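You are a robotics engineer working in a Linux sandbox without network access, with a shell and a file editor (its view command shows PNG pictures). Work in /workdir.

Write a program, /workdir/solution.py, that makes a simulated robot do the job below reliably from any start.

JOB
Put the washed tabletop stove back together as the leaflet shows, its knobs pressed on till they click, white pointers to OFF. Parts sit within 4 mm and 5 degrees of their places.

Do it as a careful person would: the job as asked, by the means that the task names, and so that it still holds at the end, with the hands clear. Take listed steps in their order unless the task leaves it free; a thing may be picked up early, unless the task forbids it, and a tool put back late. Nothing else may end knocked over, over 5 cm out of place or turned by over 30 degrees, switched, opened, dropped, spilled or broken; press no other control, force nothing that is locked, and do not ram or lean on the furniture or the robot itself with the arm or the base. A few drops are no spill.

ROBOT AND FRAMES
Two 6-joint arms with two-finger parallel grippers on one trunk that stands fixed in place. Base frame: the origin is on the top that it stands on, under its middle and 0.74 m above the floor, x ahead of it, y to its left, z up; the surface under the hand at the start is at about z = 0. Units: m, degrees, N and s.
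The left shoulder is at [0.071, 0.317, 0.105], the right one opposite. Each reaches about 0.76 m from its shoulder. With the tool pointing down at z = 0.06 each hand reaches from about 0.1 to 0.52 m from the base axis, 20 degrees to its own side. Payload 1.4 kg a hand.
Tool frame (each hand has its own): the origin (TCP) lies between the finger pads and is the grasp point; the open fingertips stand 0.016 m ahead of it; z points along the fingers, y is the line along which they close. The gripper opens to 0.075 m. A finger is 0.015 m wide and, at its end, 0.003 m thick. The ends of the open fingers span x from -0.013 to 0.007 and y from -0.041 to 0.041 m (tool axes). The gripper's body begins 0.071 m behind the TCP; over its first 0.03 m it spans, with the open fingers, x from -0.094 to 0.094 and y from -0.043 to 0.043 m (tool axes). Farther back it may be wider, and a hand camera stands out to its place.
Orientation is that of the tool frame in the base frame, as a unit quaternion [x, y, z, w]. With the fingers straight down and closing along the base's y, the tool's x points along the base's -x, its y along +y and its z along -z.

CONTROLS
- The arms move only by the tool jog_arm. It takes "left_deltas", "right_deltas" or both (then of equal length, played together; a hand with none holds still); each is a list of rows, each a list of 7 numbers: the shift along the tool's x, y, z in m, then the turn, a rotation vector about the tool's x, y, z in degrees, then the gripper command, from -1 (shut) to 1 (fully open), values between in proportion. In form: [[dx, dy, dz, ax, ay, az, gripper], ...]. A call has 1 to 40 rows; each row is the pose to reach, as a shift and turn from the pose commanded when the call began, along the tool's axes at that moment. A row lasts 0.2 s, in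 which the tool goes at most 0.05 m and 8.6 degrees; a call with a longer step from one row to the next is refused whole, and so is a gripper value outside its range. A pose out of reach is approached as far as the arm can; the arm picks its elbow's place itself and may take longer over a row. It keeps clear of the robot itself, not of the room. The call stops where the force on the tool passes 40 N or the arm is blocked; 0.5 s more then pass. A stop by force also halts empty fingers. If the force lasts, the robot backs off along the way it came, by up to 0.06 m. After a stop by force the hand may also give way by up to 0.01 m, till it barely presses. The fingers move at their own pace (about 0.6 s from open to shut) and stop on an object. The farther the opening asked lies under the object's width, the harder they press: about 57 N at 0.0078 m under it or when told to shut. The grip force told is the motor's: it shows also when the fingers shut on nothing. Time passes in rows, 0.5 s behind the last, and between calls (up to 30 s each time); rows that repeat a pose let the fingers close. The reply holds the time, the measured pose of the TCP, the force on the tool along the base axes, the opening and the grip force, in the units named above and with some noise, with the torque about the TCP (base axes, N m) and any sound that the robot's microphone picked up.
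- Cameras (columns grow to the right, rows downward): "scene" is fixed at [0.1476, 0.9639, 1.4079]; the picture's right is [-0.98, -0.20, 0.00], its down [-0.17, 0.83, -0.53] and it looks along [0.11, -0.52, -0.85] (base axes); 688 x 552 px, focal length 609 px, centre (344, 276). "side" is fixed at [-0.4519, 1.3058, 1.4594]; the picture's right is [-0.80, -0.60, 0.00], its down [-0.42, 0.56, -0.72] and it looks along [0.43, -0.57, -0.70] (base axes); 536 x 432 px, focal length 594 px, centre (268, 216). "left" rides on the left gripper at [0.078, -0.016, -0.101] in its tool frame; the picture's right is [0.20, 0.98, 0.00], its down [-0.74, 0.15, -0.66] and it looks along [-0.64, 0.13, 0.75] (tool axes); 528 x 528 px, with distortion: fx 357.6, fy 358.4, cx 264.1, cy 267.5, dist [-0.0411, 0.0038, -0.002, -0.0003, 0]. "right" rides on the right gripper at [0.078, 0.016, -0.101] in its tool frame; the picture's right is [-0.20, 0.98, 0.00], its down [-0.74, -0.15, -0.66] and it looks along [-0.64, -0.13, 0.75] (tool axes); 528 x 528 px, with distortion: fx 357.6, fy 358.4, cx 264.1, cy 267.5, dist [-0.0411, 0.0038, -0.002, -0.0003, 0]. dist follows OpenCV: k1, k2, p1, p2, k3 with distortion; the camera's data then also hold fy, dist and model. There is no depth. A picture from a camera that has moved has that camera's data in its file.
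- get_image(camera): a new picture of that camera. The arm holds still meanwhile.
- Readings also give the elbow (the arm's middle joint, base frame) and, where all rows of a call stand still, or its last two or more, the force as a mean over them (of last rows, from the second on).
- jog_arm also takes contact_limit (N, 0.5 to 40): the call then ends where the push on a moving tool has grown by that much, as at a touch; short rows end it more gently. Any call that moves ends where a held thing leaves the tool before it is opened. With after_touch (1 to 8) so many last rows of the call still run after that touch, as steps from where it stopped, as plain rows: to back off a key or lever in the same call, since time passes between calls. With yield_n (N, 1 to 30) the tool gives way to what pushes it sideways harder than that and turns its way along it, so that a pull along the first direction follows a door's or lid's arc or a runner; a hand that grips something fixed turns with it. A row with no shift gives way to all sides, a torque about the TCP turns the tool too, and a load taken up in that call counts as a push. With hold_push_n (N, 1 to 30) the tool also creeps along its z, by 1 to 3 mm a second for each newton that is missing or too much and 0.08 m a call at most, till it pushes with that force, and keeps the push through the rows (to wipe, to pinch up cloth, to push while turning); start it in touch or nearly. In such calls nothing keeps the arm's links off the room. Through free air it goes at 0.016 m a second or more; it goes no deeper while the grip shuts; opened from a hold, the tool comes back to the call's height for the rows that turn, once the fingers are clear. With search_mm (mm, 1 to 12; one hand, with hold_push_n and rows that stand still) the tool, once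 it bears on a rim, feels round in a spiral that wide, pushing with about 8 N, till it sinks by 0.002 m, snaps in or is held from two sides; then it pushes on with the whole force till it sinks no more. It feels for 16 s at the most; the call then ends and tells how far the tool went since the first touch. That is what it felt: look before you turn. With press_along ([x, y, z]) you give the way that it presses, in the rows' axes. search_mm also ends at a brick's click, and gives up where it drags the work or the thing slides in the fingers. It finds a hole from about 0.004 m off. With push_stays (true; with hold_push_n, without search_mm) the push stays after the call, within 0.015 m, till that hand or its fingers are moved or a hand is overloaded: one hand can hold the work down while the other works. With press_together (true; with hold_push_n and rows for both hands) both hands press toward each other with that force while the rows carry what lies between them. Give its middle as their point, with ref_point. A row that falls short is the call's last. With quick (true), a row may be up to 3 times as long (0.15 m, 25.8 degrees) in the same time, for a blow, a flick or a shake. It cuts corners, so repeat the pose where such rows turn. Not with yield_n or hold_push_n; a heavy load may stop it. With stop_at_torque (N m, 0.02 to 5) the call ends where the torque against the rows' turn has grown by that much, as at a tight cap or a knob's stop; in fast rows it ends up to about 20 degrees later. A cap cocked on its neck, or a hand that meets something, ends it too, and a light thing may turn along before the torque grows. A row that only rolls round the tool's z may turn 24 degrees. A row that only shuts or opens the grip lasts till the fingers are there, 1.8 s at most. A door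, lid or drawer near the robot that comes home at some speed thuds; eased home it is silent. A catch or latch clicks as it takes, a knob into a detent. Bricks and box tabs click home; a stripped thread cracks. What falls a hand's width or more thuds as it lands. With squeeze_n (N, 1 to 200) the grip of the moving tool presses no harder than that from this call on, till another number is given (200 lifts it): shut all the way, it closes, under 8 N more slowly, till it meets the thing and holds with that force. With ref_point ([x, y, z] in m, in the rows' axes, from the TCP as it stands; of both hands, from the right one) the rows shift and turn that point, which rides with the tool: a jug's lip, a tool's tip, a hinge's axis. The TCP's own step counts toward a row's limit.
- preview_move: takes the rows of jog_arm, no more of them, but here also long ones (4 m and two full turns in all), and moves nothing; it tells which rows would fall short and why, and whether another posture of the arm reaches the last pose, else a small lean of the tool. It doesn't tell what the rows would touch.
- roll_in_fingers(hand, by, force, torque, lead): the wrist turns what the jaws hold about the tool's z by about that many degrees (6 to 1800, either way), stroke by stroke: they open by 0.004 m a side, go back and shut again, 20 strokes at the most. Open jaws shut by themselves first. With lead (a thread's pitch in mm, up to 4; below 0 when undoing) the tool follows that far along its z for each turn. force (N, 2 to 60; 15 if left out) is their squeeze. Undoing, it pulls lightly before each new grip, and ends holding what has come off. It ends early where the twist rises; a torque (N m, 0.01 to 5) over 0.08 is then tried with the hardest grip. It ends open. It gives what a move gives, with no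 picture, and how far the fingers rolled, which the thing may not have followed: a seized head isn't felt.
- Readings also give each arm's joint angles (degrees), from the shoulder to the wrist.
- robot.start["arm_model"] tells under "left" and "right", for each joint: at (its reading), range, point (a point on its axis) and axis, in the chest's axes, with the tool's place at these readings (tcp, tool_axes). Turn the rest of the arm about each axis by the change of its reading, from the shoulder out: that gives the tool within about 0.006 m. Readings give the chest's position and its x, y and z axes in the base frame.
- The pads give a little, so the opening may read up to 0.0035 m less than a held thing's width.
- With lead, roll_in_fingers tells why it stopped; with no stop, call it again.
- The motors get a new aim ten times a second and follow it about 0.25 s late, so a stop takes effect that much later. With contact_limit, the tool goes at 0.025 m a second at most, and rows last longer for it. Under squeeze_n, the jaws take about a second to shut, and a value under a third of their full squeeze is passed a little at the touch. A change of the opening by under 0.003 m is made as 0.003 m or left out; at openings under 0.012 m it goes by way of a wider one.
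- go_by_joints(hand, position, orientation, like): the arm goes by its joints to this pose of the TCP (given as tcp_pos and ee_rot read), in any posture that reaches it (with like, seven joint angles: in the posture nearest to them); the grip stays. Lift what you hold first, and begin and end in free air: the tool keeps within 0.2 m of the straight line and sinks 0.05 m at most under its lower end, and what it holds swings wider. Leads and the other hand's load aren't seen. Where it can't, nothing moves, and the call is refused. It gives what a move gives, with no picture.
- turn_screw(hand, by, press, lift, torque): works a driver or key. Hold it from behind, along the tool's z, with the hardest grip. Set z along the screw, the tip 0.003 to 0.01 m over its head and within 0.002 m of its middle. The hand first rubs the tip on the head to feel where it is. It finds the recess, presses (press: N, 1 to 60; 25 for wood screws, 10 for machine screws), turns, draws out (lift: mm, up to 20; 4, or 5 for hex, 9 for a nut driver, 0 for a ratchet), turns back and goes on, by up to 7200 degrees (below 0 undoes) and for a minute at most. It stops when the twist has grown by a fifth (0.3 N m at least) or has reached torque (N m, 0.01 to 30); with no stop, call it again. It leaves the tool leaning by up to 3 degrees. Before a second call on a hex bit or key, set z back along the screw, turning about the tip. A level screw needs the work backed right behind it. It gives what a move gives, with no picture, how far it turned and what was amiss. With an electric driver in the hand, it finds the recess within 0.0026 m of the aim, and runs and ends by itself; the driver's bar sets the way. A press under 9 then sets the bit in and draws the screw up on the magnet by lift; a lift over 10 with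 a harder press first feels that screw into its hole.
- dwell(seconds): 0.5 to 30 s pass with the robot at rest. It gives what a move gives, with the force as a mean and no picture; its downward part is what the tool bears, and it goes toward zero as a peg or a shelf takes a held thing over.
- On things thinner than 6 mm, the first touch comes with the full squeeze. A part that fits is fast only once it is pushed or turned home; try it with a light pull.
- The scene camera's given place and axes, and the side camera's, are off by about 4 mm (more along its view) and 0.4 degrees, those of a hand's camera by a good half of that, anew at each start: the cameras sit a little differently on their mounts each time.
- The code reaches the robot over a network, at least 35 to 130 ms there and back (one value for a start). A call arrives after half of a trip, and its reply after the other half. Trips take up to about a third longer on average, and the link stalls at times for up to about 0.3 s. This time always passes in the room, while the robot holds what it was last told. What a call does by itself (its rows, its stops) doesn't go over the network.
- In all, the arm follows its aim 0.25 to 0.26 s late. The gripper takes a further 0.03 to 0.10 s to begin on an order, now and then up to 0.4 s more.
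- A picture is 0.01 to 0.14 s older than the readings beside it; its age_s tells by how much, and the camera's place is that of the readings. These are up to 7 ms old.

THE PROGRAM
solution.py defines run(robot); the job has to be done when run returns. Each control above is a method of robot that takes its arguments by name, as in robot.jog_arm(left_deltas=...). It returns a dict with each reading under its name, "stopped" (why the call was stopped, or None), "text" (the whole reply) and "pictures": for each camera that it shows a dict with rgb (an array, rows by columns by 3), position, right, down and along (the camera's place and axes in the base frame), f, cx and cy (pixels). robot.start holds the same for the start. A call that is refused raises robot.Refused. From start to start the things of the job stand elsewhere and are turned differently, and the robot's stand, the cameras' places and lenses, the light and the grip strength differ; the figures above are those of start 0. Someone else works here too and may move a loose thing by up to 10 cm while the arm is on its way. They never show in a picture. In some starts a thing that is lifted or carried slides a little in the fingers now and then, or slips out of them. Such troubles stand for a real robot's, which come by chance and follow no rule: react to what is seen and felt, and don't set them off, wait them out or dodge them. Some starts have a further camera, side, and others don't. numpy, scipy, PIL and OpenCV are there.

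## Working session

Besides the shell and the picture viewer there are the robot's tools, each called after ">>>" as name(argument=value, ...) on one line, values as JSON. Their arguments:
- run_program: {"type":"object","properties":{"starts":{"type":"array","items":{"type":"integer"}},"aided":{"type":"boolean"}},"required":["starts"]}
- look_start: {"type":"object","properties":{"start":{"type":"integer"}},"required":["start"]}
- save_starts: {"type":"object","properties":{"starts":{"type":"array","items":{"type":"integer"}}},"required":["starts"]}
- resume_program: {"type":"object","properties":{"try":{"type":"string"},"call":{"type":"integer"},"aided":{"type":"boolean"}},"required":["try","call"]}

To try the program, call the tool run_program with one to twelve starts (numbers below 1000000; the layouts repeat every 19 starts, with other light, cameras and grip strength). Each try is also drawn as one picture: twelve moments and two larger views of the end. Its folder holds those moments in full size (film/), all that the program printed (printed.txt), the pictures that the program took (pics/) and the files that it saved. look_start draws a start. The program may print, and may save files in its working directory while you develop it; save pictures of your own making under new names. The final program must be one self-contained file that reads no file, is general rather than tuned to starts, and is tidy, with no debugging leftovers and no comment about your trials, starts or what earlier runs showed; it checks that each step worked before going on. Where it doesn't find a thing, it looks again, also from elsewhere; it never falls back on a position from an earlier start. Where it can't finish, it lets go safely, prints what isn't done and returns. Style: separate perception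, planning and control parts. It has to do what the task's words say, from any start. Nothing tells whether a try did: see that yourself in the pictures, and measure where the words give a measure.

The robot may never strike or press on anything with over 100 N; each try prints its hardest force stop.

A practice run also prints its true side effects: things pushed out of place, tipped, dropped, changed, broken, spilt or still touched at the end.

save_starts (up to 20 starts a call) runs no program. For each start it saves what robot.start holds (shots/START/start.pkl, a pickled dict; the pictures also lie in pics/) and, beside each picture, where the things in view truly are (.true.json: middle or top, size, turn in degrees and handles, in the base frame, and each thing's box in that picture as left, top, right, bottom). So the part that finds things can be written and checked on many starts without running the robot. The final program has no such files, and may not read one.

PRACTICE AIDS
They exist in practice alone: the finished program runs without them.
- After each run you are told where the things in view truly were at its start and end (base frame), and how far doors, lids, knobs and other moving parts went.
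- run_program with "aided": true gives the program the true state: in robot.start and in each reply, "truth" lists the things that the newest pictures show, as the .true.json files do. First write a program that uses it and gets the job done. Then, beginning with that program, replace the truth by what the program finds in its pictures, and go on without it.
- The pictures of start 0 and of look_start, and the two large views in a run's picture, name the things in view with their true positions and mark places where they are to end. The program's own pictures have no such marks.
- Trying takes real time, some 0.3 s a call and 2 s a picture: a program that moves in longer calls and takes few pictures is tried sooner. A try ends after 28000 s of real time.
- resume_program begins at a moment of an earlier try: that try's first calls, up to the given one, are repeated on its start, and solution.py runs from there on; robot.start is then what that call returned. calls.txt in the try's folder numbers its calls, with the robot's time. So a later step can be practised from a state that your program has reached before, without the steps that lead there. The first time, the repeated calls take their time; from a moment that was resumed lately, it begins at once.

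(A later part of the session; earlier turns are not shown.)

```bash
cd /workdir/src; cat a_base.py b_models.py e_motion.py
```

```text
"""Reassemble the tabletop stove with two arms.

Sections: geometry, models, perception, planning, control, task.
Lengths are in metres, angles in radians, poses are 4x4 matrices.
"""
import contextlib
import dataclasses
import functools

import cv2
import numpy as np
from scipy.spatial.transform import Rotation

cv2.setNumThreads(1)

# ======================================================================
# Geometry
# ======================================================================
MM = 0.001
DEG = np.pi / 180
UP = np.array([0.0, 0.0, 1.0])
SIDE = {"left": 1, "right": -1}


def axis_rotation(axis, angle):
    """Rotation matrices about a coordinate axis; angle may be an array."""
    angle = np.asarray(angle, float)
    i, j = (axis + 1) % 3, (axis + 2) % 3
    rot = np.zeros(angle.shape + (3, 3))
    rot[..., axis, axis] = 1
    rot[..., i, i] = rot[..., j, j] = np.cos(angle)
    rot[..., j, i] = np.sin(angle)
    rot[..., i, j] = -rot[..., j, i]
    return rot


def rot_x(angle):
    return axis_rotation(0, angle)


def rot_y(angle):
    return axis_rotation(1, angle)


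def rot_z(angle):
    return axis_rotation(2, angle)


def pose(rot=np.eye(3), pos=(0, 0, 0)):
    rot, pos = np.asarray(rot, float), np.asarray(pos, float)
    out = np.zeros(np.broadcast_shapes(rot.shape[:-2], pos.shape[:-1]) + (4, 4))
    out[..., :3, :3], out[..., :3, 3], out[..., 3, 3] = rot, pos, 1
    return out


def shift(x=0.0, y=0.0, z=0.0):
    return pose(pos=(x, y, z))


def inv(frame):
    rot = np.swapaxes(frame[..., :3, :3], -1, -2)
    return pose(rot, -(rot @ frame[..., :3, 3:])[..., 0])


def apply(frame, points):
    """Points (n, 3) taken through one pose or through a stack of poses."""
    return np.asarray(points) @ np.swapaxes(frame[..., :3, :3], -1, -2) + (
        frame[:3, 3] if frame.ndim == 2 else frame[..., None, :3, 3])


def from_vector(vector):
    """Pose from a shift and a rotation vector."""
    vector = np.array(vector, float)
    return pose(Rotation.from_rotvec(vector[..., 3:]).as_matrix(), vector[..., :3])


def to_vector(frame):
    turn = Rotation.from_matrix(frame[..., :3, :3]).as_rotvec()
    return np.concatenate([frame[..., :3, 3], turn], -1)


def norm(vectors):
    return np.linalg.norm(vectors, axis=-1)


def unit(vectors):
    return vectors / np.maximum(norm(vectors)[..., None], 1e-12)


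def yaw_of(frame):
    return np.arctan2(frame[1, 0] - frame[0, 1], frame[0, 0] + frame[1, 1])


def tilt_of(frame):
    return np.arccos(np.clip(frame[2, 2], -1, 1))


def tool_rotation(yaw, lean):
    """Fingers down, leaning forward by lean towards the compass direction yaw."""
    return rot_z(yaw) @ rot_y(-np.asarray(lean)) @ np.diag([-1.0, 1.0, -1.0])


class Shape:
    """A union of upright tubes (r_in, r_out, z0, z1) and boxes (yaw, x0, x1, y0, y1, z0, z1)."""

    def __init__(self, tubes=(), boxes=()):
        self.tubes = np.array(tubes, float).reshape(-1, 4) * MM
        boxes = np.array(boxes, float).reshape(-1, 7)
        self.turns = rot_z(boxes[:, 0] * DEG)
        self.low, self.high = boxes[:, 1::2] * MM, boxes[:, 2::2] * MM
        reach = [np.hypot(r, max(abs(a), abs(b))) for _, r, a, b in self.tubes]
        self.reach = max(reach + list(norm(np.maximum(abs(self.low), abs(self.high)))))

    def distance(self, points):
        """Signed distance of the points from the surface."""
        best = np.full(points.shape[:-1], np.inf)
        radial = np.hypot(points[..., 0], points[..., 1])
        for r_in, r_out, z0, z1 in self.tubes:
            a = np.maximum(radial - r_out, r_in - radial) if r_in else radial - r_out
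            b = np.maximum(points[..., 2] - z1, z0 - points[..., 2])
            outer = np.hypot(np.maximum(a, 0), np.maximum(b, 0))
            best = np.minimum(best, outer + np.minimum(np.maximum(a, b), 0))
        for turn, low, high in zip(self.turns, self.low, self.high):
            gap = abs(points @ turn - (low + high) / 2) - (high - low) / 2
            best = np.minimum(best, norm(np.maximum(gap, 0)) + np.minimum(gap.max(-1), 0))
        return best

    def hit(self, eye, rays):
        """For rays eye + t * ray, the first t inside the shape (inf where they miss)."""
        rays = np.where(abs(rays) < 1e-9, 1e-9, rays)
        best = np.full(len(rays), np.inf)
        a = rays[:, 0] ** 2 + rays[:, 1] ** 2
        mid = -(rays[:, :2] @ eye[:2]) / a
        near = mid ** 2 - eye[:2] @ eye[:2] / a
        for r_in, r_out, z0, z1 in self.tubes:
            t0, t1 = (z0 - eye[2]) / rays[:, 2], (z1 - eye[2]) / rays[:, 2]
            outer = np.sqrt(np.maximum(near + r_out ** 2 / a, 0))
            inner = np.sqrt(np.maximum(near + r_in ** 2 / a, 0))
            enter = np.maximum(np.minimum(t0, t1), mid - outer)
            enter = np.where(abs(enter - mid) < inner, mid + inner, enter)
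            leave = np.minimum(np.maximum(t0, t1), mid + outer)
            best = np.where((enter < leave) & (leave > 0), np.minimum(best, enter), best)
        for turn, low, high in zip(self.turns, self.low, self.high):
            origin, along = eye @ turn, rays @ turn + 1e-12
            t0, t1 = (low - origin) / along, (high - origin) / along
            enter, leave = np.minimum(t0, t1).max(1), np.maximum(t0, t1).min(1)
            best = np.where((enter < leave) & (leave > 0), np.minimum(best, enter), best)
        return best

    def edges(self, eye, step, like=None):
        """Points and tangents on all edges, and on the tubes' outlines as seen from eye."""
        like = like or self
        points, tangents = [], []

        def add_line(a, b, length):
            count = max(1, int(length / step))
            points.append(a + np.outer((np.arange(count) + 0.5) / count, b - a))
            tangents.append(np.tile(unit(b - a), (count, 1)))

        for (r_in, r_out, z0, z1), size in zip(self.tubes, like.tubes):
            for radius, nominal in ((r_in, size[0]), (r_out, size[1])):
                if nominal > 0:
                    angle = np.linspace(0, 2 * np.pi, int(2 * np.pi * nominal / step), False)
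                    c, s = np.cos(angle), np.sin(angle)
                    for z in (z0, z1) if size[3] - size[2] > 2.5 * MM else (z1,):
                        points.append(np.stack([radius * c, radius * s, 0 * c + z], 1))
                        tangents.append(np.stack([-s, c, 0 * c], 1))
            spread = np.arccos(min(1.0, r_out / max(norm(eye[:2]), 1e-6)))
            for angle in np.arctan2(eye[1], eye[0]) + np.array([-spread, spread]):
                foot = np.array([r_out * np.cos(angle), r_out * np.sin(angle), z0])
                add_line(foot, foot + UP * (z1 - z0), size[3] - size[2])
        for turn, low, high, size in zip(self.turns, self.low, self.high, like.high - like.low):
            for axis in np.nonzero(size > step)[0]:
                for corner in range(4):
                    a = low.copy()
                    for bit in (0, 1):
                        if corner >> bit & 1:
                            a[(axis + 1 + bit) % 3] = high[(axis + 1 + bit) % 3]
                    b = a.copy()
                    b[axis] = high[axis]
                    add_line(turn @ a, turn @ b, size[axis])
        return np.vstack(points), np.vstack(tangents)


# ======================================================================
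# Models: the arms, the stove and its parts
# ======================================================================
JOINT_LOW = np.array([-148, -88, 18, -88, -88, -118]) * DEG
JOINT_HIGH = np.array([148, 118, 175, 88, 88, 118]) * DEG
SHOULDER_OFFSET, UPPER_ARM, WRIST_LINK = 0.02, 0.264, 0.0742
FULL_STRETCH = 0.519    # from shoulder to wrist
FOREARM = np.array([-0.0604, 0.0, 0.2449])
HAND = np.array([0.044, 0.0, 0.1665])
FULL_OPENING = 0.075
# A finger from its tip backwards: tool z, x of its back edge, thickness.
FINGER = np.array([[16, -5, 2], [8, -11, 3.5], [0, -17, 5], [-10, -28, 6.5], [-20, -40, 11],
                   [-30, -57, 15], [-40, -80, 19], [-55, -98, 24], [-71, -98, 24]]) * MM
FINGER_FRONT = 6 * MM
FINGERTIPS = np.array([[5.7, 39.6, 16], [5.7, -39.6, 16]]) * MM


def arm_base(side):
    return np.array([0.06, 0.3 * side, 0.105])


def chain(side, q):
    """Tool pose, and a point on and the direction of each joint axis."""
    q = np.moveaxis(np.asarray(q, float), -1, 0)
    turret = rot_z(q[0])
    upper = turret @ rot_y(q[1])
    fore = upper @ rot_y(q[2])
    wrist = fore @ rot_y(q[3])
    hand = wrist @ rot_x(q[4]) @ rot_z(q[5])
    shoulder = arm_base(side) + turret[..., 0] * SHOULDER_OFFSET
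    elbow = shoulder + upper[..., 2] * UPPER_ARM
    pitch = elbow + fore @ FOREARM
    swivel = pitch + wrist[..., 2] * WRIST_LINK
    points = [0 * shoulder + arm_base(side), shoulder, elbow, pitch, swivel, swivel]
    axes = [turret[..., 2]] + [turret[..., 1]] * 3 + [wrist[..., 0], hand[..., 2]]
    return pose(hand, swivel + hand @ HAND), np.stack(points, -2), np.stack(axes, -2)


def forward(side, q):
    return chain(side, q)[0]


def wrist_place(side, tool):
    """The turret's angle, and in its plane: the hand's rotation, its pitch, and the wrist out and up."""
    swivel = tool[..., :3, 3] - tool[..., :3, :3] @ HAND - arm_base(side)
    turret = np.arctan2(swivel[..., 1], swivel[..., 0])
    rest = rot_z(-turret) @ tool[..., :3, :3]
    pitch = np.arctan2(rest[..., 0, 2], rest[..., 2, 2]) % (2 * np.pi)
    out = norm(swivel[..., :2]) - SHOULDER_OFFSET - WRIST_LINK * np.sin(pitch)
    return turret, rest, pitch, out, swivel[..., 2] - WRIST_LINK * np.cos(pitch)


def inverse(side, tool):
    """Joint angles for tool poses; NaN where a pose is out of reach."""
    turret, rest, pitch, out, up = wrist_place(side, tool)
    fore = norm(FOREARM)
    cosine = (out ** 2 + up ** 2 - UPPER_ARM ** 2 - fore ** 2) / (2 * UPPER_ARM * fore)
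    bend = np.arccos(np.where(abs(cosine) <= 1, cosine, np.nan))
    shoulder = np.arctan2(out, up) - np.arctan2(fore * np.sin(bend), UPPER_ARM + fore * cosine)
    elbow = bend + np.arctan2(-FOREARM[0], FOREARM[2])
    return np.stack([turret, shoulder, elbow, pitch - shoulder - elbow,
                     np.arcsin(np.clip(-rest[..., 1, 2], -1, 1)),
                     np.arctan2(rest[..., 1, 0], rest[..., 1, 1])], -1)


def joint_room(q):
    """How far a posture is from a joint limit or from having its wrist over the base; negative beyond."""
    upper, fore, wrist = np.moveaxis(np.cumsum(q[..., 1:4], -1), -1, 0)
    out = (SHOULDER_OFFSET + UPPER_ARM * np.sin(upper) + FOREARM[0] * np.cos(fore)
           + FOREARM[2] * np.sin(fore) + WRIST_LINK * np.sin(wrist))
    room = np.minimum(q - JOINT_LOW, JOINT_HIGH - q).min(-1)
    return np.nan_to_num(np.minimum(room, (out - 0.06) / 0.3), nan=-1.0)


def sag(side, q, centre):
    """How far the joints give under the guard's weight, when its centre is at a point of the tool frame."""
    tool, points, axes = chain(side, q)
    levers = (np.cross(apply(tool, [centre]) - points, -UP) * axes).sum(-1)
    return levers * np.array([2, 2, 2, 16, 16, 16]) * DEG


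def gravity_torque(side, q):
    tool, points, axes = chain(side, q)
    masses = [(1, 1.3, (points[..., 1, :] + points[..., 2, :]) / 2),
              (2, 1.0, (points[..., 2, :] + points[..., 3, :]) / 2),
              (3, 0.4, points[..., 4, :]),
              (5, 0.7, points[..., 4, :] + tool[..., :3, :3] @ [0.01, 0, 0.06])]
    return sum((np.cross(centre[..., None, :] - points, -9.81 * mass * UP) * axes).sum(-1)
               * (np.arange(6) <= link) for link, mass, centre in masses)


class ArmModel:
    """Where hand and camera really are for given joint readings.

    Its errors: base shift and tilt (5), joint zeros (6), joint flex per N m (6), camera mount (6).
    """
    USUAL = np.r_[0.012, 0, -0.002, 0, -0.8 * DEG, np.array([0, 0, -0.4, 2.5, 0.8, 1]) * DEG,
                  np.array([0, 0.06, 0.19, 0.53, 1.8, 3.8]) * DEG, np.zeros(6)]
    SPREAD = np.r_[0.012, 0.005, 0.005, 0.3 * DEG, 0.7 * DEG,
                   np.array([0.8, 0.6, 0.8, 2.5, 2, 2.5]) * DEG,
                   np.array([0.01, 0.04, 0.08, 0.3, 0.8, 1.5]) * DEG, 0.002, 0.002, 0.0035, [0.2 * DEG] * 3]

    def __init__(self, side, mount, errors=USUAL):
        self.side, self.nominal_mount, self.errors = side, mount, np.array(errors)
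        foot = shift(*arm_base(side))
        self.base = foot @ from_vector(np.r_[errors[:5], 0]) @ inv(foot)
        self.mount = mount @ from_vector(errors[17:])

    def bend(self, q):
        return self.errors[5:11] + self.errors[11:17] * gravity_torque(self.side, q)

    def tool(self, q):
        return self.base @ forward(self.side, q + self.bend(q))

    def joints(self, tool):
        """Readings for tool poses, and how far each is from a limit or from full stretch."""
        q = inverse(self.side, inv(self.base) @ tool)
        q = q - self.bend(q - self.errors[5:11])
        slack = FULL_STRETCH - np.hypot(*wrist_place(self.side, tool)[3:])
        return q, np.minimum(joint_room(q), slack / (2 * MM) * DEG)

    def camera(self, q, read_camera):
        mount = inv(forward(self.side, q)) @ read_camera
        return self.tool(q) @ mount @ inv(self.nominal_mount) @ self.mount


def finger_points(opening, sign, across=2):
    """Points on the inner and outer face of one finger."""
    return np.array([[x, sign * (opening / 2 + y), z] for z, back, thickness in FINGER
                     for x in np.linspace(back, FINGER_FRONT, across) for y in (0, thickness)])


# The stove's frame: middle of its top plate, x to the back, z up.
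PLATE_HEIGHT, PLATE_DEPTH, PLATE_WIDTH = 0.056, 0.2012, 0.452
BURNER_PITCH, BURNER_X, STEM_X, CLIP_X = 0.1456, 0.018, -0.0783, 0.0936
BURNERS = {"large": 1, "small": 0, "medium": -1}
POSTS = {size: Shape([(0, 18.5, 0, 12), (bore, bore + 1.75, 12, 22)])
         for size, bore in (("large", 13.95), ("small", 6.35), ("medium", 9.7))}
STEM = Shape([(0, 11, 0, 2.9), (0, 2.9, 2.9, 10.6)])
CLIP = Shape(boxes=[(0, -5.8, -2.1, -14.3, 11.5, 0, 24.8), (0, 2.1, 5.8, -14.3, 11.5, 0, 24.8),
                    (0, -5.8, 5.8, 11.5, 15.4, 0, 24.8)])
CASING = Shape(boxes=[(0, -105, 105, -230, 230, -56, 0)])
FITTINGS = ([(POSTS[size], shift(BURNER_X, k * BURNER_PITCH)) for size, k in BURNERS.items()]
            + [(STEM, shift(STEM_X, k * BURNER_PITCH)) for k in BURNERS.values()]
            + [(CLIP, shift(CLIP_X, 0.19)), (CLIP, pose(rot_z(np.pi), (CLIP_X, -0.19, 0)))])
CLIP_VIEW = np.array([CLIP_X - 0.01, 0.18, 0.05])    # a camera aimed here sees the left clip and the guard's end


def oval(centre, width, height):
    angle = np.linspace(0, 2 * np.pi, 25)
    return np.c_[centre + width * np.cos(angle), height * np.sin(angle)]


# The words round each stem: their place beside it, and their strokes in mm as one reads them.
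WORDS = {
    "HI": ((0.0, 0.0312), [[(-5.45, -4.85), (-5.45, 4.85)], [(0.97, -4.85), (0.97, 4.85)],
                           [(-5.45, 0), (0.97, 0)], [(5.45, -4.85), (5.45, 4.85)]]),
    "LO": ((0.0, -0.0311), [[(-7.3, -4.85), (-7.3, 4), (-1.45, 4)], oval(3.7, 3.7, 4.1)]),
    "OFF": ((0.0279, 0.0002), [oval(-7.3, 3.3, 3.6), [(-0.97, 4.35), (-0.97, -3.5), (4.2, -3.5)],
                               [(-0.97, 0.2), (3.9, 0.2)], [(6.4, 0.2), (11.35, 0.2)],
                               [(6.4, 4.35), (6.4, -3.5), (11.65, -3.5)]]),
}
LETTERING = [(word, np.array([STEM_X + x, k * BURNER_PITCH + y, 0.0]))
             for k in (-1, 0, 1) for word, ((x, y), _) in WORDS.items()]

# The leaflet leans back somewhere behind the stove; the camera pole stands between the arms' feet.
LEAFLET = (Shape(boxes=[(0, 0, 170, -204, 204, -20, 350)]), pose(rot_y(20 * DEG), (0.135, 0, -PLATE_HEIGHT)))
TRUNK = [(Shape([(0, 55, 0, 900)]), np.eye(4))] + [
    (Shape([(0, 40, -105, 0)], [(0, -37, 37, -100, 100, -105, -88)]), shift(*arm_base(side))) for side in (1, -1)]
# The arms keep to the table round the stove: beyond it are walls and the window sill.
BOUNDS = Shape(boxes=[(0, -900, 900, -1000, -745, -100, 900), (0, -900, 900, 850, 1000, -100, 900),
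                      (0, 425, 900, -900, 900, -100, 900), (0, 375, 900, -900, 900, 160, 900)])
BOARD_HEIGHT = 0.01
TABLE_LEVEL = 0.007     # loose parts lie about this high: on a board, beside it or over its edge


def fixtures(stove):
    """Shapes and poses of the large things that stay where they are."""
    middle = shift(*stove[:3, 3])
    return [(CASING, stove), (LEAFLET[0], middle @ LEAFLET[1]), (BOUNDS, middle)] + TRUNK


def fittings(stove):
    return [(shape, stove @ place) for shape, place in FITTINGS]


@dataclasses.dataclass(eq=False)
class Kind:
    """A sort of part. Its frame has the origin in the middle of its underside, z up."""
    name: str
    family: str
    shape: Shape
    radius: float
    height: float
    turns: int      # it looks the same so many times in a full turn; 0 for round parts
    seats: list     # its places in the stove's frame
    lead: float     # how far above its seat it first meets what guides it
    guide: tuple = None     # the shape that it goes onto, and that shape's pose from the seat

    @property
    def is_wide(self):
        """Whether it goes round a burner, and is too large for the free parts of the plate."""
        return self.family in ("bowl", "support")

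    @property
    def face(self):
        """Points on the top of its first tube."""
        r_in, r_out, _, top = self.shape.tubes[0]
        radius = (r_in + r_out) / 2 if r_in else 0.75 * r_out
        return rot_z(np.arange(16) * np.pi / 8) @ [radius, 0, top]


def burner_seats(z, x=BURNER_X, sizes=BURNERS):
    return [shift(x, BURNERS[size] * BURNER_PITCH, z) for size in sizes]


BOWL = Kind("drip bowl", "bowl", Shape([(21.4, 50, 0, 3), (50, 52, 3, 14)]),
            0.052, 0.014, 0, burner_seats(0), 0.012)
RINGS = [Kind(size + " flame ring", "ring", Shape([(bore, radius, 0, 17)]),
              radius * MM, 0.017, 0, burner_seats(0.012, sizes=[size]), 0.010, (POSTS[size], shift(z=-0.012)))
         for size, bore, radius in (("large", 17.5, 28.6), ("small", 10, 19.15), ("medium", 13.45, 23.6))]
COVERS = [Kind(size + " flame cover", "cover", Shape([(0, radius, 6, 13.1), (0, spigot, 0, 6)]),
               radius * MM, 0.014, 0, burner_seats(0.023, sizes=[size]), 0.006, (ring.shape, shift(z=-0.011)))
          for ring, size, spigot, radius in zip(RINGS, BURNERS, (16, 8.3, 12), (30, 20.5, 25))]
SUPPORT = Kind("pot support", "support",
               Shape([(53.5, 59.9, 0, 11.6)], [(yaw, *box) for yaw in (45, 135, 225, 315) for box in (
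                   (55, 62, -2.6, 2.6, 11.6, 34.2), (34.5, 62, -2.6, 2.6, 34.2, 44.5))]),
               0.063, 0.045, 4, burner_seats(0), 0.014)
GUARD_BOXES = [(0, -1, 1, -200, 200, 0, 67), (0, -4, 4, -200, 200, 67, 75)]
GUARD = Kind("wind guard", "guard", Shape(boxes=GUARD_BOXES), 0.2, 0.075, 2, [shift(CLIP_X)], 0.025)
TRIM = Shape(boxes=GUARD_BOXES[1:])
POINTER = (0, 1.9, 13.8, -1.7, 1.7, 25, 25.5)
KNOB = Kind("knob", "knob", Shape([(0, 16.1, 0, 8.9)], [(0, -14.6, 14.6, -5.4, 5.4, 8.9, 25), POINTER]),
            0.016, 0.026, 1, burner_seats(0.003, STEM_X), 0.0095, (STEM, shift(z=-0.003)))
HOME = 0.003    # a part that stops higher than this over its seat has caught on something
STEPS = [[BOWL], RINGS, COVERS, [SUPPORT], [GUARD], [KNOB]]
KINDS = [kind for step in STEPS for kind in step]


@functools.lru_cache(None)
def outline(kind):
    return kind.shape.edges(np.array([1.0, 0, 0]), min(0.012, kind.radius / 2))[0]


@dataclasses.dataclass(eq=False)
class Thing:
    """A part that has been seen."""
    kind: Kind
    frame: np.ndarray
    score: float = 0.0
    range: float = 0.0      # from how far it was seen
    seat: int = None        # which of its kind's seats it has been put on
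    doubtful: bool = False  # it may no longer be where it was seen

    @property
    def middle(self):
        return apply(self.frame, UP * self.kind.height / 2)


# ======================================================================
# Planning
# ======================================================================
@functools.lru_cache(None)
def hand_spheres(side, opening):
    """Centres in the tool frame and radii that cover fingers, housing and camera."""
    fingers = np.vstack([finger_points(opening, sign, 5) for sign in (1, -1)])
    housing = [[x, y, -0.088] for x in np.linspace(-0.08, -0.008, 4) for y in (-0.03, 0, 0.03)]
    camera = [[x, y - 0.016 * side, z] for y in (-0.014, 0.014)
              for x, z in ((0.087, -0.09), (0.104, -0.111), (0.067, -0.108), (0.04, -0.115))]
    radii = np.r_[np.clip(-0.12 * fingers[:, 2], 0, None), [0.02] * len(housing), [0.005] * len(camera)]
    return np.vstack([fingers, housing, camera]), radii


def link_spheres(side, q):
    """Centres and radii that cover the arm from the elbow to the back of the hand."""
    tool, points, axes = chain(side, q)
    elbow, pitch, swivel = (points[..., k, :] for k in (2, 3, 4))
    links = [(elbow, pitch, 6), (swivel - 0.07 * axes[..., 4, :], swivel, 2),
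             (swivel, tool[..., :3, 3] + tool[..., :3, :3] @ [-0.044, 0, -0.11], 2)]
    centres = [a + (b - a) * k / n for a, b, n in links for k in range(n + 1)]
    return np.stack(centres, -2), np.full(len(centres), 0.042)


def arm_points(side, q):
    """Points spread over a whole arm."""
    tool, joints, _ = chain(side, q)
    return np.vstack([np.linspace(joints[0], joints[2], 4), link_spheres(side, q)[0],
                      apply(tool, hand_spheres(side, FULL_OPENING)[0][::12])])


def segment_distance(points, a, b):
    along, offset = (b - a)[:, None], points - a[:, None]
    share = np.clip((offset * along).sum(-1) / (along * along).sum(-1), 0, 1)
    return norm(offset - share[..., None] * along)


class Space:
    """The room that one arm has: floor, fixed and loose bodies, the other arm and its own links."""

    def __init__(self, model, bodies, other_arm, floor, tried=()):
        self.model, self.bodies, self.other_arm, self.floor = model, bodies, other_arm, floor
        self.tried = tried      # tool poses that have led to setbacks

    def gaps(self, points, radii, far=0.04):
        """Distance of each sphere from the nearest body, up to far."""
        gaps = np.full(points.shape[:-1], far) + radii
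        low, high = points.min((0, 1)) - 0.09, points.max((0, 1)) + 0.09
        for shape, frame in self.bodies:
            if norm(frame[:3, 3] - np.clip(frame[:3, 3], low, high)) < shape.reach:
                near = ((points - frame[:3, 3]) ** 2).sum(-1) < (shape.reach + far + radii) ** 2
                gaps[near] = np.minimum(gaps[near], shape.distance(apply(inv(frame), points[near])))
        return gaps - radii

    def distances(self, q, opening, load=None):
        """For each posture, how near arm, hand and load (points in the tool frame) come to
        any body, and the height of their lowest point."""
        q = np.atleast_2d(q)
        points, radii = hand_spheres(self.model.side, round(opening, 3))
        if load is not None:
            points, radii = np.vstack([points, load]), np.r_[radii, np.zeros(len(load))]
        points = apply(self.model.tool(q), points)
        joints = chain(self.model.side, q)[1]
        own = (segment_distance(points, joints[:, 1], joints[:, 2]) - radii).min(1) - 0.04
        if load is not None:
            own = np.minimum(own, segment_distance(points[:, -len(load):], joints[:, 2], joints[:, 3]).min(1) - 0.04)
        links, link_radii = link_spheres(self.model.side, q)
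        coarse = np.concatenate([points[:, ::12], links], 1)
        apart = norm(coarse[:, :, None] - self.other_arm).min((1, 2)) - 0.1
        points, radii = np.concatenate([points, links], 1), np.r_[radii, link_radii]
        return np.minimum.reduce([self.gaps(points, radii).min(1), apart, own]), (points[..., 2] - radii).min(1)

    def clearance(self, q, opening, load=None):
        gap, lowest = self.distances(q, opening, load)
        return np.minimum(gap, lowest - self.floor)

    def route(self, start, goal, opening, load=None):
        """Postures from start to goal that keep as clear of everything as can be, or None."""
        ramp = 0.25 * np.linspace(0, 1, 33)
        ends = self.distances([start, goal], opening, load)
        wanted = [np.minimum(most, np.minimum(first + ramp, last + ramp[::-1]))
                  for most, (first, last) in zip((0.025, self.floor + 0.025), ends)]
        best = np.inf, None
        for path in detours(start, goal):
            if (joint_room(path).min() < min(0, joint_room(path[[0, -1]]).min()) - DEG
                    or path[:, 2].min() < min(start[2], goal[2], 55 * DEG) - DEG):
                continue
            gap, lowest = self.distances(path, opening, load)
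            short = (max((wanted[0] - gap).max(), 0.5 * (wanted[1] - lowest).max())
                     + 10 * max((np.minimum(wanted[0], 0) - gap).max(), 0))
            detour = (abs(np.diff(path, axis=0)).sum(0) - abs(goal - start)).max()
            best = min(best, (short + 0.005 * detour, path), key=lambda option: option[0])
            if short < 0.003:
                break
        return best[1]


def detours(start, goal):
    """Paths between two postures: straight in the joints, then arched, then bent more and more at random."""
    even = np.linspace(0, 1, 33)[:, None]
    share = even - 0.7 * np.sin(2 * np.pi * even) / (2 * np.pi)
    plateau = np.sin(np.pi / 2 * np.clip(np.minimum(share, 1 - share) / 0.3, 0, 1))

    def bent(arch, dwell, bulge=0.0):
        across = np.clip((share - dwell) / (1 - 2 * dwell), 0, 1)
        path = start + (goal - start) * across + bulge * np.sin(np.pi * across)
        rise = arch * DEG * plateau[:, 0]
        path[:, 1] -= rise
        path[:, 3] += np.clip(JOINT_HIGH[3] - 2 * DEG - path[:, 3], -90, rise)
        return path

    for arch, dwell in ((0, 0), (3, 0), (6, 0), (6, 0.2), (12, 0), (12, 0.2), (20, 0), (20, 0.25), (32, 0.25)):
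        yield bent(arch, dwell)
    dice = np.random.default_rng(0)
    for size in np.linspace(0.3, 1.3, 160):
        turret, fold, swivel, roll = dice.normal(0, [15, 20, 10, 25]) * DEG * size
        yield bent(dice.uniform(0, 30) * size, dice.uniform(0.05, 0.3),
                   np.array([turret, -fold, fold, 0, swivel, roll]))


def parking(space):
    """A folded posture, turned as far away from the other arm as there is room for."""
    q = np.array([[heading * space.model.side, -8, 94, 78, 0, 0] for heading in range(75, 0, -10)]) * DEG
    return q[np.argmax(np.minimum(space.clearance(q, FULL_OPENING), 0.04))]


def viewpoints(model, target, distances):
    """Postures from which the hand's camera has the target in the free part of its picture."""
    heading = np.arctan2(*(target - arm_base(model.side))[1::-1])
    yaw, lean, distance = (grid.ravel() for grid in np.meshgrid(
        heading + np.arange(-90, 91, 18) * DEG, np.arange(-30, 51, 8) * DEG, distances))
    rot = tool_rotation(yaw, lean)
    ray = rot @ model.mount[:3, :3] @ unit(np.array([0, -0.42, 1]))
    q, room = model.joints(pose(rot, target - ray * distance[:, None] - rot @ model.mount[:3, 3]))
    return q[room > 4 * DEG]


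def overviews(model):
    """Postures that hold the camera high over the arm's whole working area."""
    heading, reach, height, lean, turn = (grid.ravel() for grid in np.meshgrid(
        np.arange(-100, 101, 12.5) * DEG, [0.16, 0.24, 0.32, 0.4, 0.48], [0.13, 0.19, 0.25],
        np.arange(-20, 41, 10) * DEG, np.array([-70, 0, 70]) * DEG))
    place = np.c_[reach * np.cos(heading), reach * np.sin(heading), height] + arm_base(model.side) * [1, 1, 0]
    q, room = model.joints(pose(tool_rotation(heading + turn, lean), place))
    return q[room > 4 * DEG]


def coverage(model, lens, q, points, margin, farthest):
    """For each posture, which points its picture would show well enough."""
    camera = model.tool(q) @ model.mount
    rays = points - camera[:, None, :3, 3]
    steep = -unit(rays)[..., 2] > np.cos(60 * DEG)
    return lens.shows(apply(inv(camera), points), margin) & steep & (norm(rays) < farthest)


def first_clear(space, q, costs, opening, least=0.02):
    """The cheapest of the postures that keeps its distance from everything, or None."""
    order = np.argsort(costs)[:np.isfinite(costs).sum()]
    for k in range(0, len(order), 20):
        batch = order[k:k + 20]
        clear = space.clearance(q[batch], opening) > least
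        if clear.any():
            return q[batch[clear.argmax()]]
    return None
```

```bash
cd /workdir/src; cat f_grasps.py g_control.py
```

```text
REGRIP_COST, SLANT_COST = 2.0, 2.5
LEANS = np.array([-35, -24, -12, 0, 8, 16, 24, 30, 35, 40, 45, 52, 60, 68])
# How far, in degrees, the jaws may be askew to a part and still right it as they close.
SLANTS = {"bowl": 12, "ring": 9, "cover": 4, "support": 15, "guard": 0, "knob": 18}


def pinch(place, heading, lean, tip, band):
    """The tool's pose with its lowest point at the height tip, and its pads round place within a band of heights."""
    rot = tool_rotation(heading * DEG, lean * DEG)
    pad = np.array([[x, 0, z] for z in np.linspace(0.016, -0.02, 37) for x in np.arange(
        FINGER_FRONT, np.interp(-z, -FINGER[:, 0], FINGER[:, 1]), -MM)]) @ rot.T
    lift = tip * MM - pad[:, 2].min()
    touching = pad[(band[0] * MM <= pad[:, 2] + lift) & (pad[:, 2] + lift <= band[1] * MM)]
    return pose(rot, np.r_[np.array(place) * MM - touching[:, :2].mean(0), lift])


@functools.lru_cache(None)
def grips(kind):
    """The ways to hold a part: tool poses in its frame, widths between the pads, and costs."""
    across, prong = 2 * kind.radius / MM, 51 * np.sqrt(0.5)
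    holds = {  # place, heading, height of the fingertips, band of heights that is gripped, width, cost
        "bowl": [((0, y), 0, 5.5, (5.5, 14), 2, 0) for y in (-51, 51)],
        "ring": [((0, 0), 0, tip, (tip, 17), across, cost) for tip, cost in ((4.5, 0), (8, 0.7))],
        "cover": [((0, 0), 0, 4.5, (6, 13.1), across, 0)],
        "support": [((prong, prong), heading, 28, (34, 44.5), 5.2, 0) for heading in (45, 225)],
        "guard": [((0, y), 90, tip, (67, 75), 8, cost + aside)
                  for y, aside in ((-75, 6), (-60, 2.5), (-30, 1), (0, 0), (30, 1))
                  for tip, cost in ((40, 0), (49, 0.3), (58, 1))],
        "knob": [((0, 0), heading, 12, (12, 25), 10.8, 0) for heading in (0, 180)]
                + [((0, 0), heading, 3, (3, 8.9), across, 2) for heading in range(0, 360, 20)],
    }[kind.family]
    rows = [(pinch(place, heading, lean, tip, band), width * MM, cost)
            for place, heading, tip, band, width, cost in holds for lean in LEANS]
    tools, widths, costs = (np.array(column) for column in zip(*rows))
    centres, radii = (np.concatenate(both) for both in zip(*(hand_spheres(side, 0.0) for side in SIDE.values())))
    body = centres[:, 2] < -0.06
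    gaps = (kind.shape.distance(apply(tools, centres[body])) - radii[body]).min(1)
    return tools, widths, np.where(gaps > 0.004, costs, np.inf)


def alike(kind, frame):
    """All poses in which a part is as good as in the given one."""
    return frame @ pose(rot_z(np.linspace(0, 2 * np.pi, kind.turns or 36, False)))


def open_for(width):
    return min(width + 0.022, FULL_OPENING)


def hover_height(kind):
    return np.clip(kind.lead, 0.014, 0.018) + 0.026


def tool_costs(space, tools, opening, hover, floor, caution=1.0):
    """How awkward each tool pose is to come down to from a height; inf if it can't be done."""
    (high, room_above), (low, room) = space.model.joints(shift(z=hover) @ tools), space.model.joints(tools)
    room = np.minimum(room, room_above)
    usable = room > 3 * DEG * caution
    costs = np.full(len(tools), np.inf)
    if usable.any():
        high, low = high[usable], low[usable]
        gap, lowest = space.distances(np.vstack([low, (low + high) / 2, high]), opening)
        gap, lowest = gap.reshape(3, -1).min(0), lowest[:len(low)]
        lean = np.arccos(np.clip(-tools[usable, 2, 2], -1, 1))
        cost = ((lean / (28 * DEG)) ** 2 + np.clip(1.5 - room[usable] / (7 * DEG), 0, None) ** 2
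                + np.clip(1.5 - low[:, 2] / (30 * DEG), 0, None) * 2 + np.clip(2 - gap / 0.006, 0, None) ** 2
                + (low[:, 4] / (45 * DEG)) ** 2 + (low[:, 5] / (150 * DEG)) ** 2)
        costs[usable] = np.where((gap > 0.002 * caution) & (lowest > floor + 0.001), cost, np.inf)
    for tried in space.tried:
        apart = norm((tools - tried)[:, :3, 3]) / 0.08 + norm((tools - tried)[:, :3, :3].reshape(-1, 9)) / 0.6
        costs += 2 * np.clip(1 - apart / 2, 0, None)
    return costs


def slanted(holds, widths, slant):
    """Grips with the hand tipped sideways about its fingertips, and raised to keep the lower one clear."""
    closing, tips = holds[:, :3, 1], apply(holds, [[0, 0, 0.014]])[:, 0]
    turn = pose(Rotation.from_rotvec(np.cross(closing, UP) * slant).as_matrix())
    rise = np.clip((widths / 2 + 0.011) * abs(np.sin(slant)) - 0.0025, 0, None)
    return pose(pos=tips + np.outer(rise, UP)) @ turn @ pose(pos=-tips) @ holds


def grip_costs(space, kind, frame, slant=0.0):
    """For each of a part's grips: the cost of using it at a pose, the tool's pose, and the part's in the tool.

    slant is in units of what the part tolerates.
    """
    holds, widths, _ = grips(kind)
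    turned = alike(kind, frame)
    tools = turned[:, None] @ slanted(holds, widths, slant * SLANTS[kind.family] * DEG)
    floor = max(apply(frame, outline(kind))[:, 2].min(), frame[2, 3] - 0.002)
    costs = np.empty(tools.shape[:2])
    for width in np.unique(widths):
        some = tools[:, widths == width]
        costs[:, widths == width] = tool_costs(space, some.reshape(-1, 4, 4), open_for(width),
                                               hover_height(kind), floor).reshape(some.shape[:2])
    best = costs.argmin(0)
    return (costs.min(0) + SLANT_COST * abs(slant) ** 1.5, tools[best, np.arange(len(holds))],
            inv(turned[best] @ holds) @ frame)


def tipping_cost(degrees):
    """The price of setting a part down on one edge, from where it rocks flat."""
    return np.where(abs(degrees) <= 30, (degrees / 15) ** 2, np.inf)


def tipped(kind, place, hold):
    """Poses in which a held part may be let go at a free place, level or on one edge, and their costs."""
    closing = unit(hold[1, :3] * [1, 1, 0])
    angles = np.array([0] if kind is GUARD else [0, -10, 10, -20, 20, -30, 30])
    vectors = np.vstack([np.outer(angles, closing), np.outer(angles[1:5], np.cross(closing, UP))])
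    turns = pose(Rotation.from_rotvec(vectors * DEG).as_matrix())
    turns[:, 2, 3] = -apply(turns, outline(kind))[..., 2].min(1)
    spins = np.arange(0, 360, {KNOB: 360, GUARD: 180}.get(kind, 10)) * DEG
    poses = place @ pose(rot_z(spins))[:, None] @ turns
    return poses.reshape(-1, 4, 4), np.tile(tipping_cost(norm(vectors)), len(poses))


@dataclasses.dataclass
class Transfer:
    """One arm takes a part with a grip and sets it down: on a seat, or where it can be gripped anew."""
    cost: float
    arm: str
    tool: np.ndarray
    hold: np.ndarray        # the part's pose in the tool frame once the pads have lined it up
    width: float
    target: np.ndarray
    guided: bool            # whether the part goes over a guide there
    final: bool


def plan_transfer(spaces, thing, seat, stops, arms=tuple(SIDE)):
    """The first leg of the easiest way to bring a part to a seat, with one stop if that helps.

    Each stop is a pose, and whether the part has to go over a guide there.
    """
    kind = thing.kind
    _, widths, own = grips(kind)
    picks = [(name, *grip_costs(spaces[name], kind, thing.frame)) for name in arms]
    for slant in (1, 1.7, 2.4) if SLANTS[kind.family] else ():
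        if min((pick[1] + own).min() for pick in picks) > SLANT_COST * slant ** 1.5 + 1:
            picks += [(name, *grip_costs(spaces[name], kind, thing.frame, way * slant))
                      for name in arms for way in (-1, 1)]
    finals = {name: 1.5 * grip_costs(space, kind, seat)[0] for name, space in spaces.items()}

    def leg(places, extra, target, guided, final):
        for name, costs, tools, holds in picks:
            costs = costs + own + places[name]
            k = costs.argmin()
            yield Transfer(costs[k] + extra, name, tools[k], holds[k], widths[k], target, guided, final)

    best = min(leg(finals, 0, seat, True, True), key=lambda plan: plan.cost)
    least = min((pick[1] + own).min() for pick in picks) + min(costs.min() for costs in finals.values())
    for stop, guided in stops if best.cost > least + REGRIP_COST else ():
        there = {name: grip_costs(space, kind, stop)[0] for name, space in spaces.items()}
        onward = REGRIP_COST + min((there[name] + own + finals[name]).min() for name in spaces)
        if not guided:
            there = {name: (costs.reshape(-1, 1, len(LEANS)) + tipping_cost(LEANS[:, None] - LEANS)).min(2).ravel()
                     for name, costs in there.items()}
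        best = min(best, *leg({name: 0.6 * costs for name, costs in there.items()}, onward, stop, guided, False),
                   key=lambda plan: plan.cost)
    return best if np.isfinite(best.cost) else None


def board_spots(things):
    """Places that are known to be on a board: where parts lie flat on it, and halfway between those."""
    flat = [thing.frame[:3, 3] for thing in things if thing.kind is not GUARD
            and tilt_of(thing.frame) < 3 * DEG and abs(thing.frame[2, 3] - BOARD_HEIGHT) < 0.005]
    return [(a + b) / 2 for k, a in enumerate(flat) for b in flat[k:] if norm(a - b) < 0.4]


def free_spots(spots, kind, things):
    """For each arm, the two handiest of the spots where a part would lie clear of the things."""
    def is_free(spot):
        return all(thing.kind.shape.distance(apply(inv(thing.frame), [spot + 0.005 * UP]))[0]
                   > kind.radius + (0.035 if thing.kind is GUARD else 0.012)
                   and (thing.kind is GUARD or norm(spot - thing.middle) > thing.kind.radius) for thing in things)

    free = list(filter(is_free, spots))
    return [shift(*spot) for side in SIDE.values()
            for spot in sorted(free, key=lambda spot: abs(norm((spot - arm_base(side))[:2]) - 0.36))[:2]]


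def descent(start, gate, end):
    """Heights for the rows of a straight way down, and the number of the row at the gate."""
    gate = min(gate, start - 0.012)
    above = np.linspace(start, gate, 8)
    return np.r_[above, np.linspace(gate, end, int((gate - end) / 0.003) + 2)[1:]], len(above) - 1


# Marks for the guard, in mm: each end across its slot, shift towards the first end, each end's height.
# One end after the other zigzags down onto its clip, so that it drops into the slot as it brushes over it.
ZIGZAG = np.outer((-1) ** np.arange(20), [1, 1, 0, 0, 0])
FIRST_END_IN = np.vstack([np.linspace([0, 0, -6, 40, 50], [0, 0, -6, 14, 35], 20) + 3.3 * ZIGZAG, [0, 0, -5, 8, 35]])
SECOND_END_IN = np.vstack([np.linspace([0, 0, 4, 12, 36], [0, 0, 5, 10, 14], 16) + 2.8 * ZIGZAG[:16],
                           [[0, 0, 3, 4, 7], [0, 0, 1, -3, -3]]])


def guard_poses(seat, first, marks):
    """Poses of the guard over its seat; first is the side (1 or -1) of the end that goes ahead."""
    across_first, across_second, along, height_first, height_second = marks.T * MM
    slope = first / (2 * GUARD.radius)
    turn = rot_z(slope * (across_second - across_first)) @ rot_x(slope * (height_first - height_second))
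    place = np.c_[(across_first + across_second) / 2, first * along, (height_first + height_second) / 2]
    return seat @ pose(turn, place)


def guard_ends(seat, first, frame):
    """The lower corners of the guard, first end first, in the frame of its seat."""
    return apply(inv(seat) @ frame, np.outer([first, -first], [0, GUARD.radius, 0]))


def centred(hold, planned):
    """A part's pose in the tool frame once the pads have lined it up as planned along their closing axis."""
    turn = Rotation.align_vectors([[0, 1, 0]], [hold[:3, :3] @ planned[1, :3]])[0].as_matrix()
    tips = shift(z=0.012)
    hold = tips @ pose(turn) @ inv(tips) @ hold
    return shift(y=planned[1, 3] - hold[1, 3]) @ hold


def settled(seen, before):
    """A newly seen pose, level if it is nearly so, and not spun about the axis of a round part."""
    frame = seen.frame
    if tilt_of(frame) < 3 * DEG and seen.kind is not GUARD:
        middle = shift(z=seen.kind.height / 2)
        frame = pose(rot_z(yaw_of(frame)), (frame @ middle)[:3, 3]) @ inv(middle)
    return frame if seen.kind.turns else frame @ pose(rot_z(yaw_of(inv(frame) @ before)))


# ======================================================================
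# Control
# ======================================================================
class Setback(Exception):
    """A step didn't work; the caller may look again and repeat it."""


@contextlib.contextmanager
def going_on():
    """Tell of a setback, and go on behind the block."""
    try:
        yield
    except Setback as setback:
        print("Setback:", setback)


def read_pose(reply, name):
    return pose(Rotation.from_quat(reply[name + "_ee_rot"]).as_matrix(), reply[name + "_tcp_pos"])


def posture_of(reply, name):
    side = SIDE[name]
    j = np.array(reply[name + "_joint angles"]) * DEG
    rough = np.array([-side * j[0], j[1], j[3], j[4], -side * (j[5] - np.pi / 2), -side * j[6]])
    fine = inverse(side, read_pose(reply, name))
    return fine if abs(fine - rough).max() < 0.4 * DEG else rough


class Arm:
    """One arm's readings and commands, in the joint angles that its motors read."""
    LAG = np.array([0.25, 0.55, 0.5, 0.55, 0.4, 0.35]) * DEG     # how far friction keeps a joint behind
    RUN_IN = 1.2 * DEG                                            # how far it must go to lag that steadily

    def __init__(self, robot, name):
        self.robot, self.name, self.side = robot, name, SIDE[name]
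        self.clicked = False
        self.read(robot.start)
        self.aim = forward(self.side, self.q)
        self.aim_known = False
        self.opening = FULL_OPENING
        self.bias, self.sway = np.zeros(6), np.zeros((2, 6))
        self.command = self.q
        self.burden = None      # the guard's centre in the tool frame, while the arm bears it

    def read(self, reply):
        self.reply = reply
        self.q = posture_of(reply, self.name)
        self.width = reply[self.name + "_gripper_width"]
        self.clicked |= any(sound in str(reply.get("heard")) for sound in ("snap", "click"))

    def play(self, poses, **options):
        """Send poses as rows of one call; returns why it was cut short, or None."""
        steps = to_vector(inv(self.aim) @ np.asarray(poses)) * ([1] * 3 + [1 / DEG] * 3)
        rows = np.c_[steps, np.full(len(steps), 2 * self.opening / FULL_OPENING - 1)]
        try:
            self.read(self.robot.jog_arm(**{self.name + "_deltas": rows.tolist()}, **options))
        except self.robot.Refused as refusal:
            raise Setback("a move was refused: %s" % refusal) from refusal
        self.aim = poses[-1]
        trouble = self.reply["stopped"] or ("out of reach" if "out of reach" in self.reply["text"] else None)
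        if trouble or "hold_push_n" in options:
            self.aim, self.aim_known = forward(self.side, self.q), False
        return trouble

    def run(self, postures, **options):
        """Go through postures, a row each, with rows added where a step would be too long."""
        poses, self.command = [self.aim], postures[-1]
        if self.burden is not None:
            postures = postures - sag(self.side, postures, self.burden)
        for target in forward(self.side, np.clip(postures, JOINT_LOW - DEG, JOINT_HIGH + DEG)):
            origin, step = poses[-1], to_vector(inv(poses[-1]) @ target)
            count = int(max(norm(step[:3]) / 0.046, norm(step[3:]) / (8 * DEG))) + 1
            poses += [origin @ from_vector(step * (k + 1) / count) for k in range(count)]
        for k in range(1, len(poses), 40):
            stopped = self.play(poses[k:k + 40], **options)
            if stopped:
                return stopped
        return None

    def travel(self, path, speed=1.0):
        """Follow a path of postures, starting and ending gently."""
        places = forward(self.side, path)
        steps = to_vector(inv(places[:-1]) @ places[1:])
        length = np.r_[0, np.cumsum(np.maximum.reduce([
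            norm(steps[:, :3]) / 0.04, norm(steps[:, 3:]) / (7 * DEG),
            abs(np.diff(path, axis=0)).max(1) / (8 * DEG)]) + 1e-6)]
        count = int(length[-1] / speed) + 4
        pace = np.minimum(np.minimum(np.arange(1, count + 1), np.arange(count, 0, -1)), 4)
        marks = np.cumsum(pace) / pace.sum() * length[-1]
        rows = np.stack([np.interp(marks, length, column) for column in path.T], 1)
        self.must(self.run(np.vstack([rows, rows[-1:]])))

    def rehearse(self, path, gate, tolerance):
        """Rows that follow a path exactly from its row number gate on, in spite of friction and sag.

        The arm runs up to the gate until it arrives within the tolerance, and ends at the first row.
        """
        way = np.where(path[-1] >= path[gate], 1, -1)
        fade = np.clip(1 - np.arange(len(path)) / (gate - 1), 0, 1)[:, None]
        lacking = np.maximum(self.RUN_IN - (path[gate - 1] - path[0]) * way, 0)
        rows = path + way * (self.LAG - lacking * fade)
        rows = np.vstack([rows[0] - 2 * way * self.LAG, rows])
        self.bias = np.zeros(6)
        for attempt in range(4):
            self.must(self.run(np.vstack([rows[:1], rows[:gate + 2], rows[gate + 1]]) + self.bias))
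            miss = to_vector(inv(forward(self.side, path[gate])) @ forward(self.side, self.q))
            back = rows[gate::-2] + self.bias
            self.bias += (path[gate] - self.q) * (1 if attempt == 0 else 0.7)
            self.must(self.run(np.vstack([back, rows[0] + self.bias])))
            if norm(miss[:3]) + 0.03 * norm(miss[3:]) < tolerance:
                break
        return rows + self.bias

    def follow(self, path):
        """Go along a short path, each joint led by its lag."""
        lead = np.sign(np.gradient(path, axis=0)) * self.LAG
        self.must(self.run((path + lead + self.bias)[np.r_[:len(path), -1]]))

    def weave(self, path, free=0):
        """Go to and fro through postures.

        The first free ones touch nothing, and teach how to hit each side; else the last lesson holds.
        """
        if free:
            self.sway = np.array([self.command - self.q] * 2)
        for k, (before, q) in enumerate(zip([self.q, *path], path)):
            self.must(self.run(np.linspace(self.command, q + np.sign(q - before) * self.LAG + self.sway[k % 2], 5)[1:]))
            if k < free:
                self.sway[k % 2 if k else slice(None)] += 0.7 * (q - self.q)

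    def press(self, down, force):
        """Push straight along a direction in the tool frame."""
        self.play([self.aim] * 12, hold_push_n=force, press_along=list(down))
        print("   press", self.reply["stopped"], self.reply.get("heard"))

    def feel_round(self, down, reach):
        """Push gently along a direction in the tool frame, circling until the load sinks in."""
        self.play([self.aim] * 6, hold_push_n=6, search_mm=reach / MM, press_along=list(down))
        print("   feel", self.reply["stopped"], self.reply.get("heard"))

    def must(self, trouble):
        if trouble:
            raise Setback("the %s arm was held up: %s" % (self.name, trouble))

    def grip(self, opening):
        self.opening = float(np.clip(opening, 0, FULL_OPENING))
        self.play([self.aim] * 4)

    def open_wide(self):
        if self.opening < FULL_OPENING:
            self.grip(FULL_OPENING)

    def holds(self, width, slack=0.004):
        """Whether the shut fingers have something of about this width between them."""
        return self.opening == 0 and self.width > 0.0008 and abs(self.width - width) < slack

    def rezero(self):
        """In free air, make the commanded pose known again after a stop or a push."""
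        here = forward(self.side, self.q)
        try:
            self.read(self.robot.go_by_joints(
                hand=self.name, position=here[:3, 3].tolist(),
                orientation=Rotation.from_matrix(here[:3, :3]).as_quat().tolist(),
                like=list(self.reply[self.name + "_joint angles"])))
        except self.robot.Refused:
            return
        self.aim, self.aim_known = here, True
```

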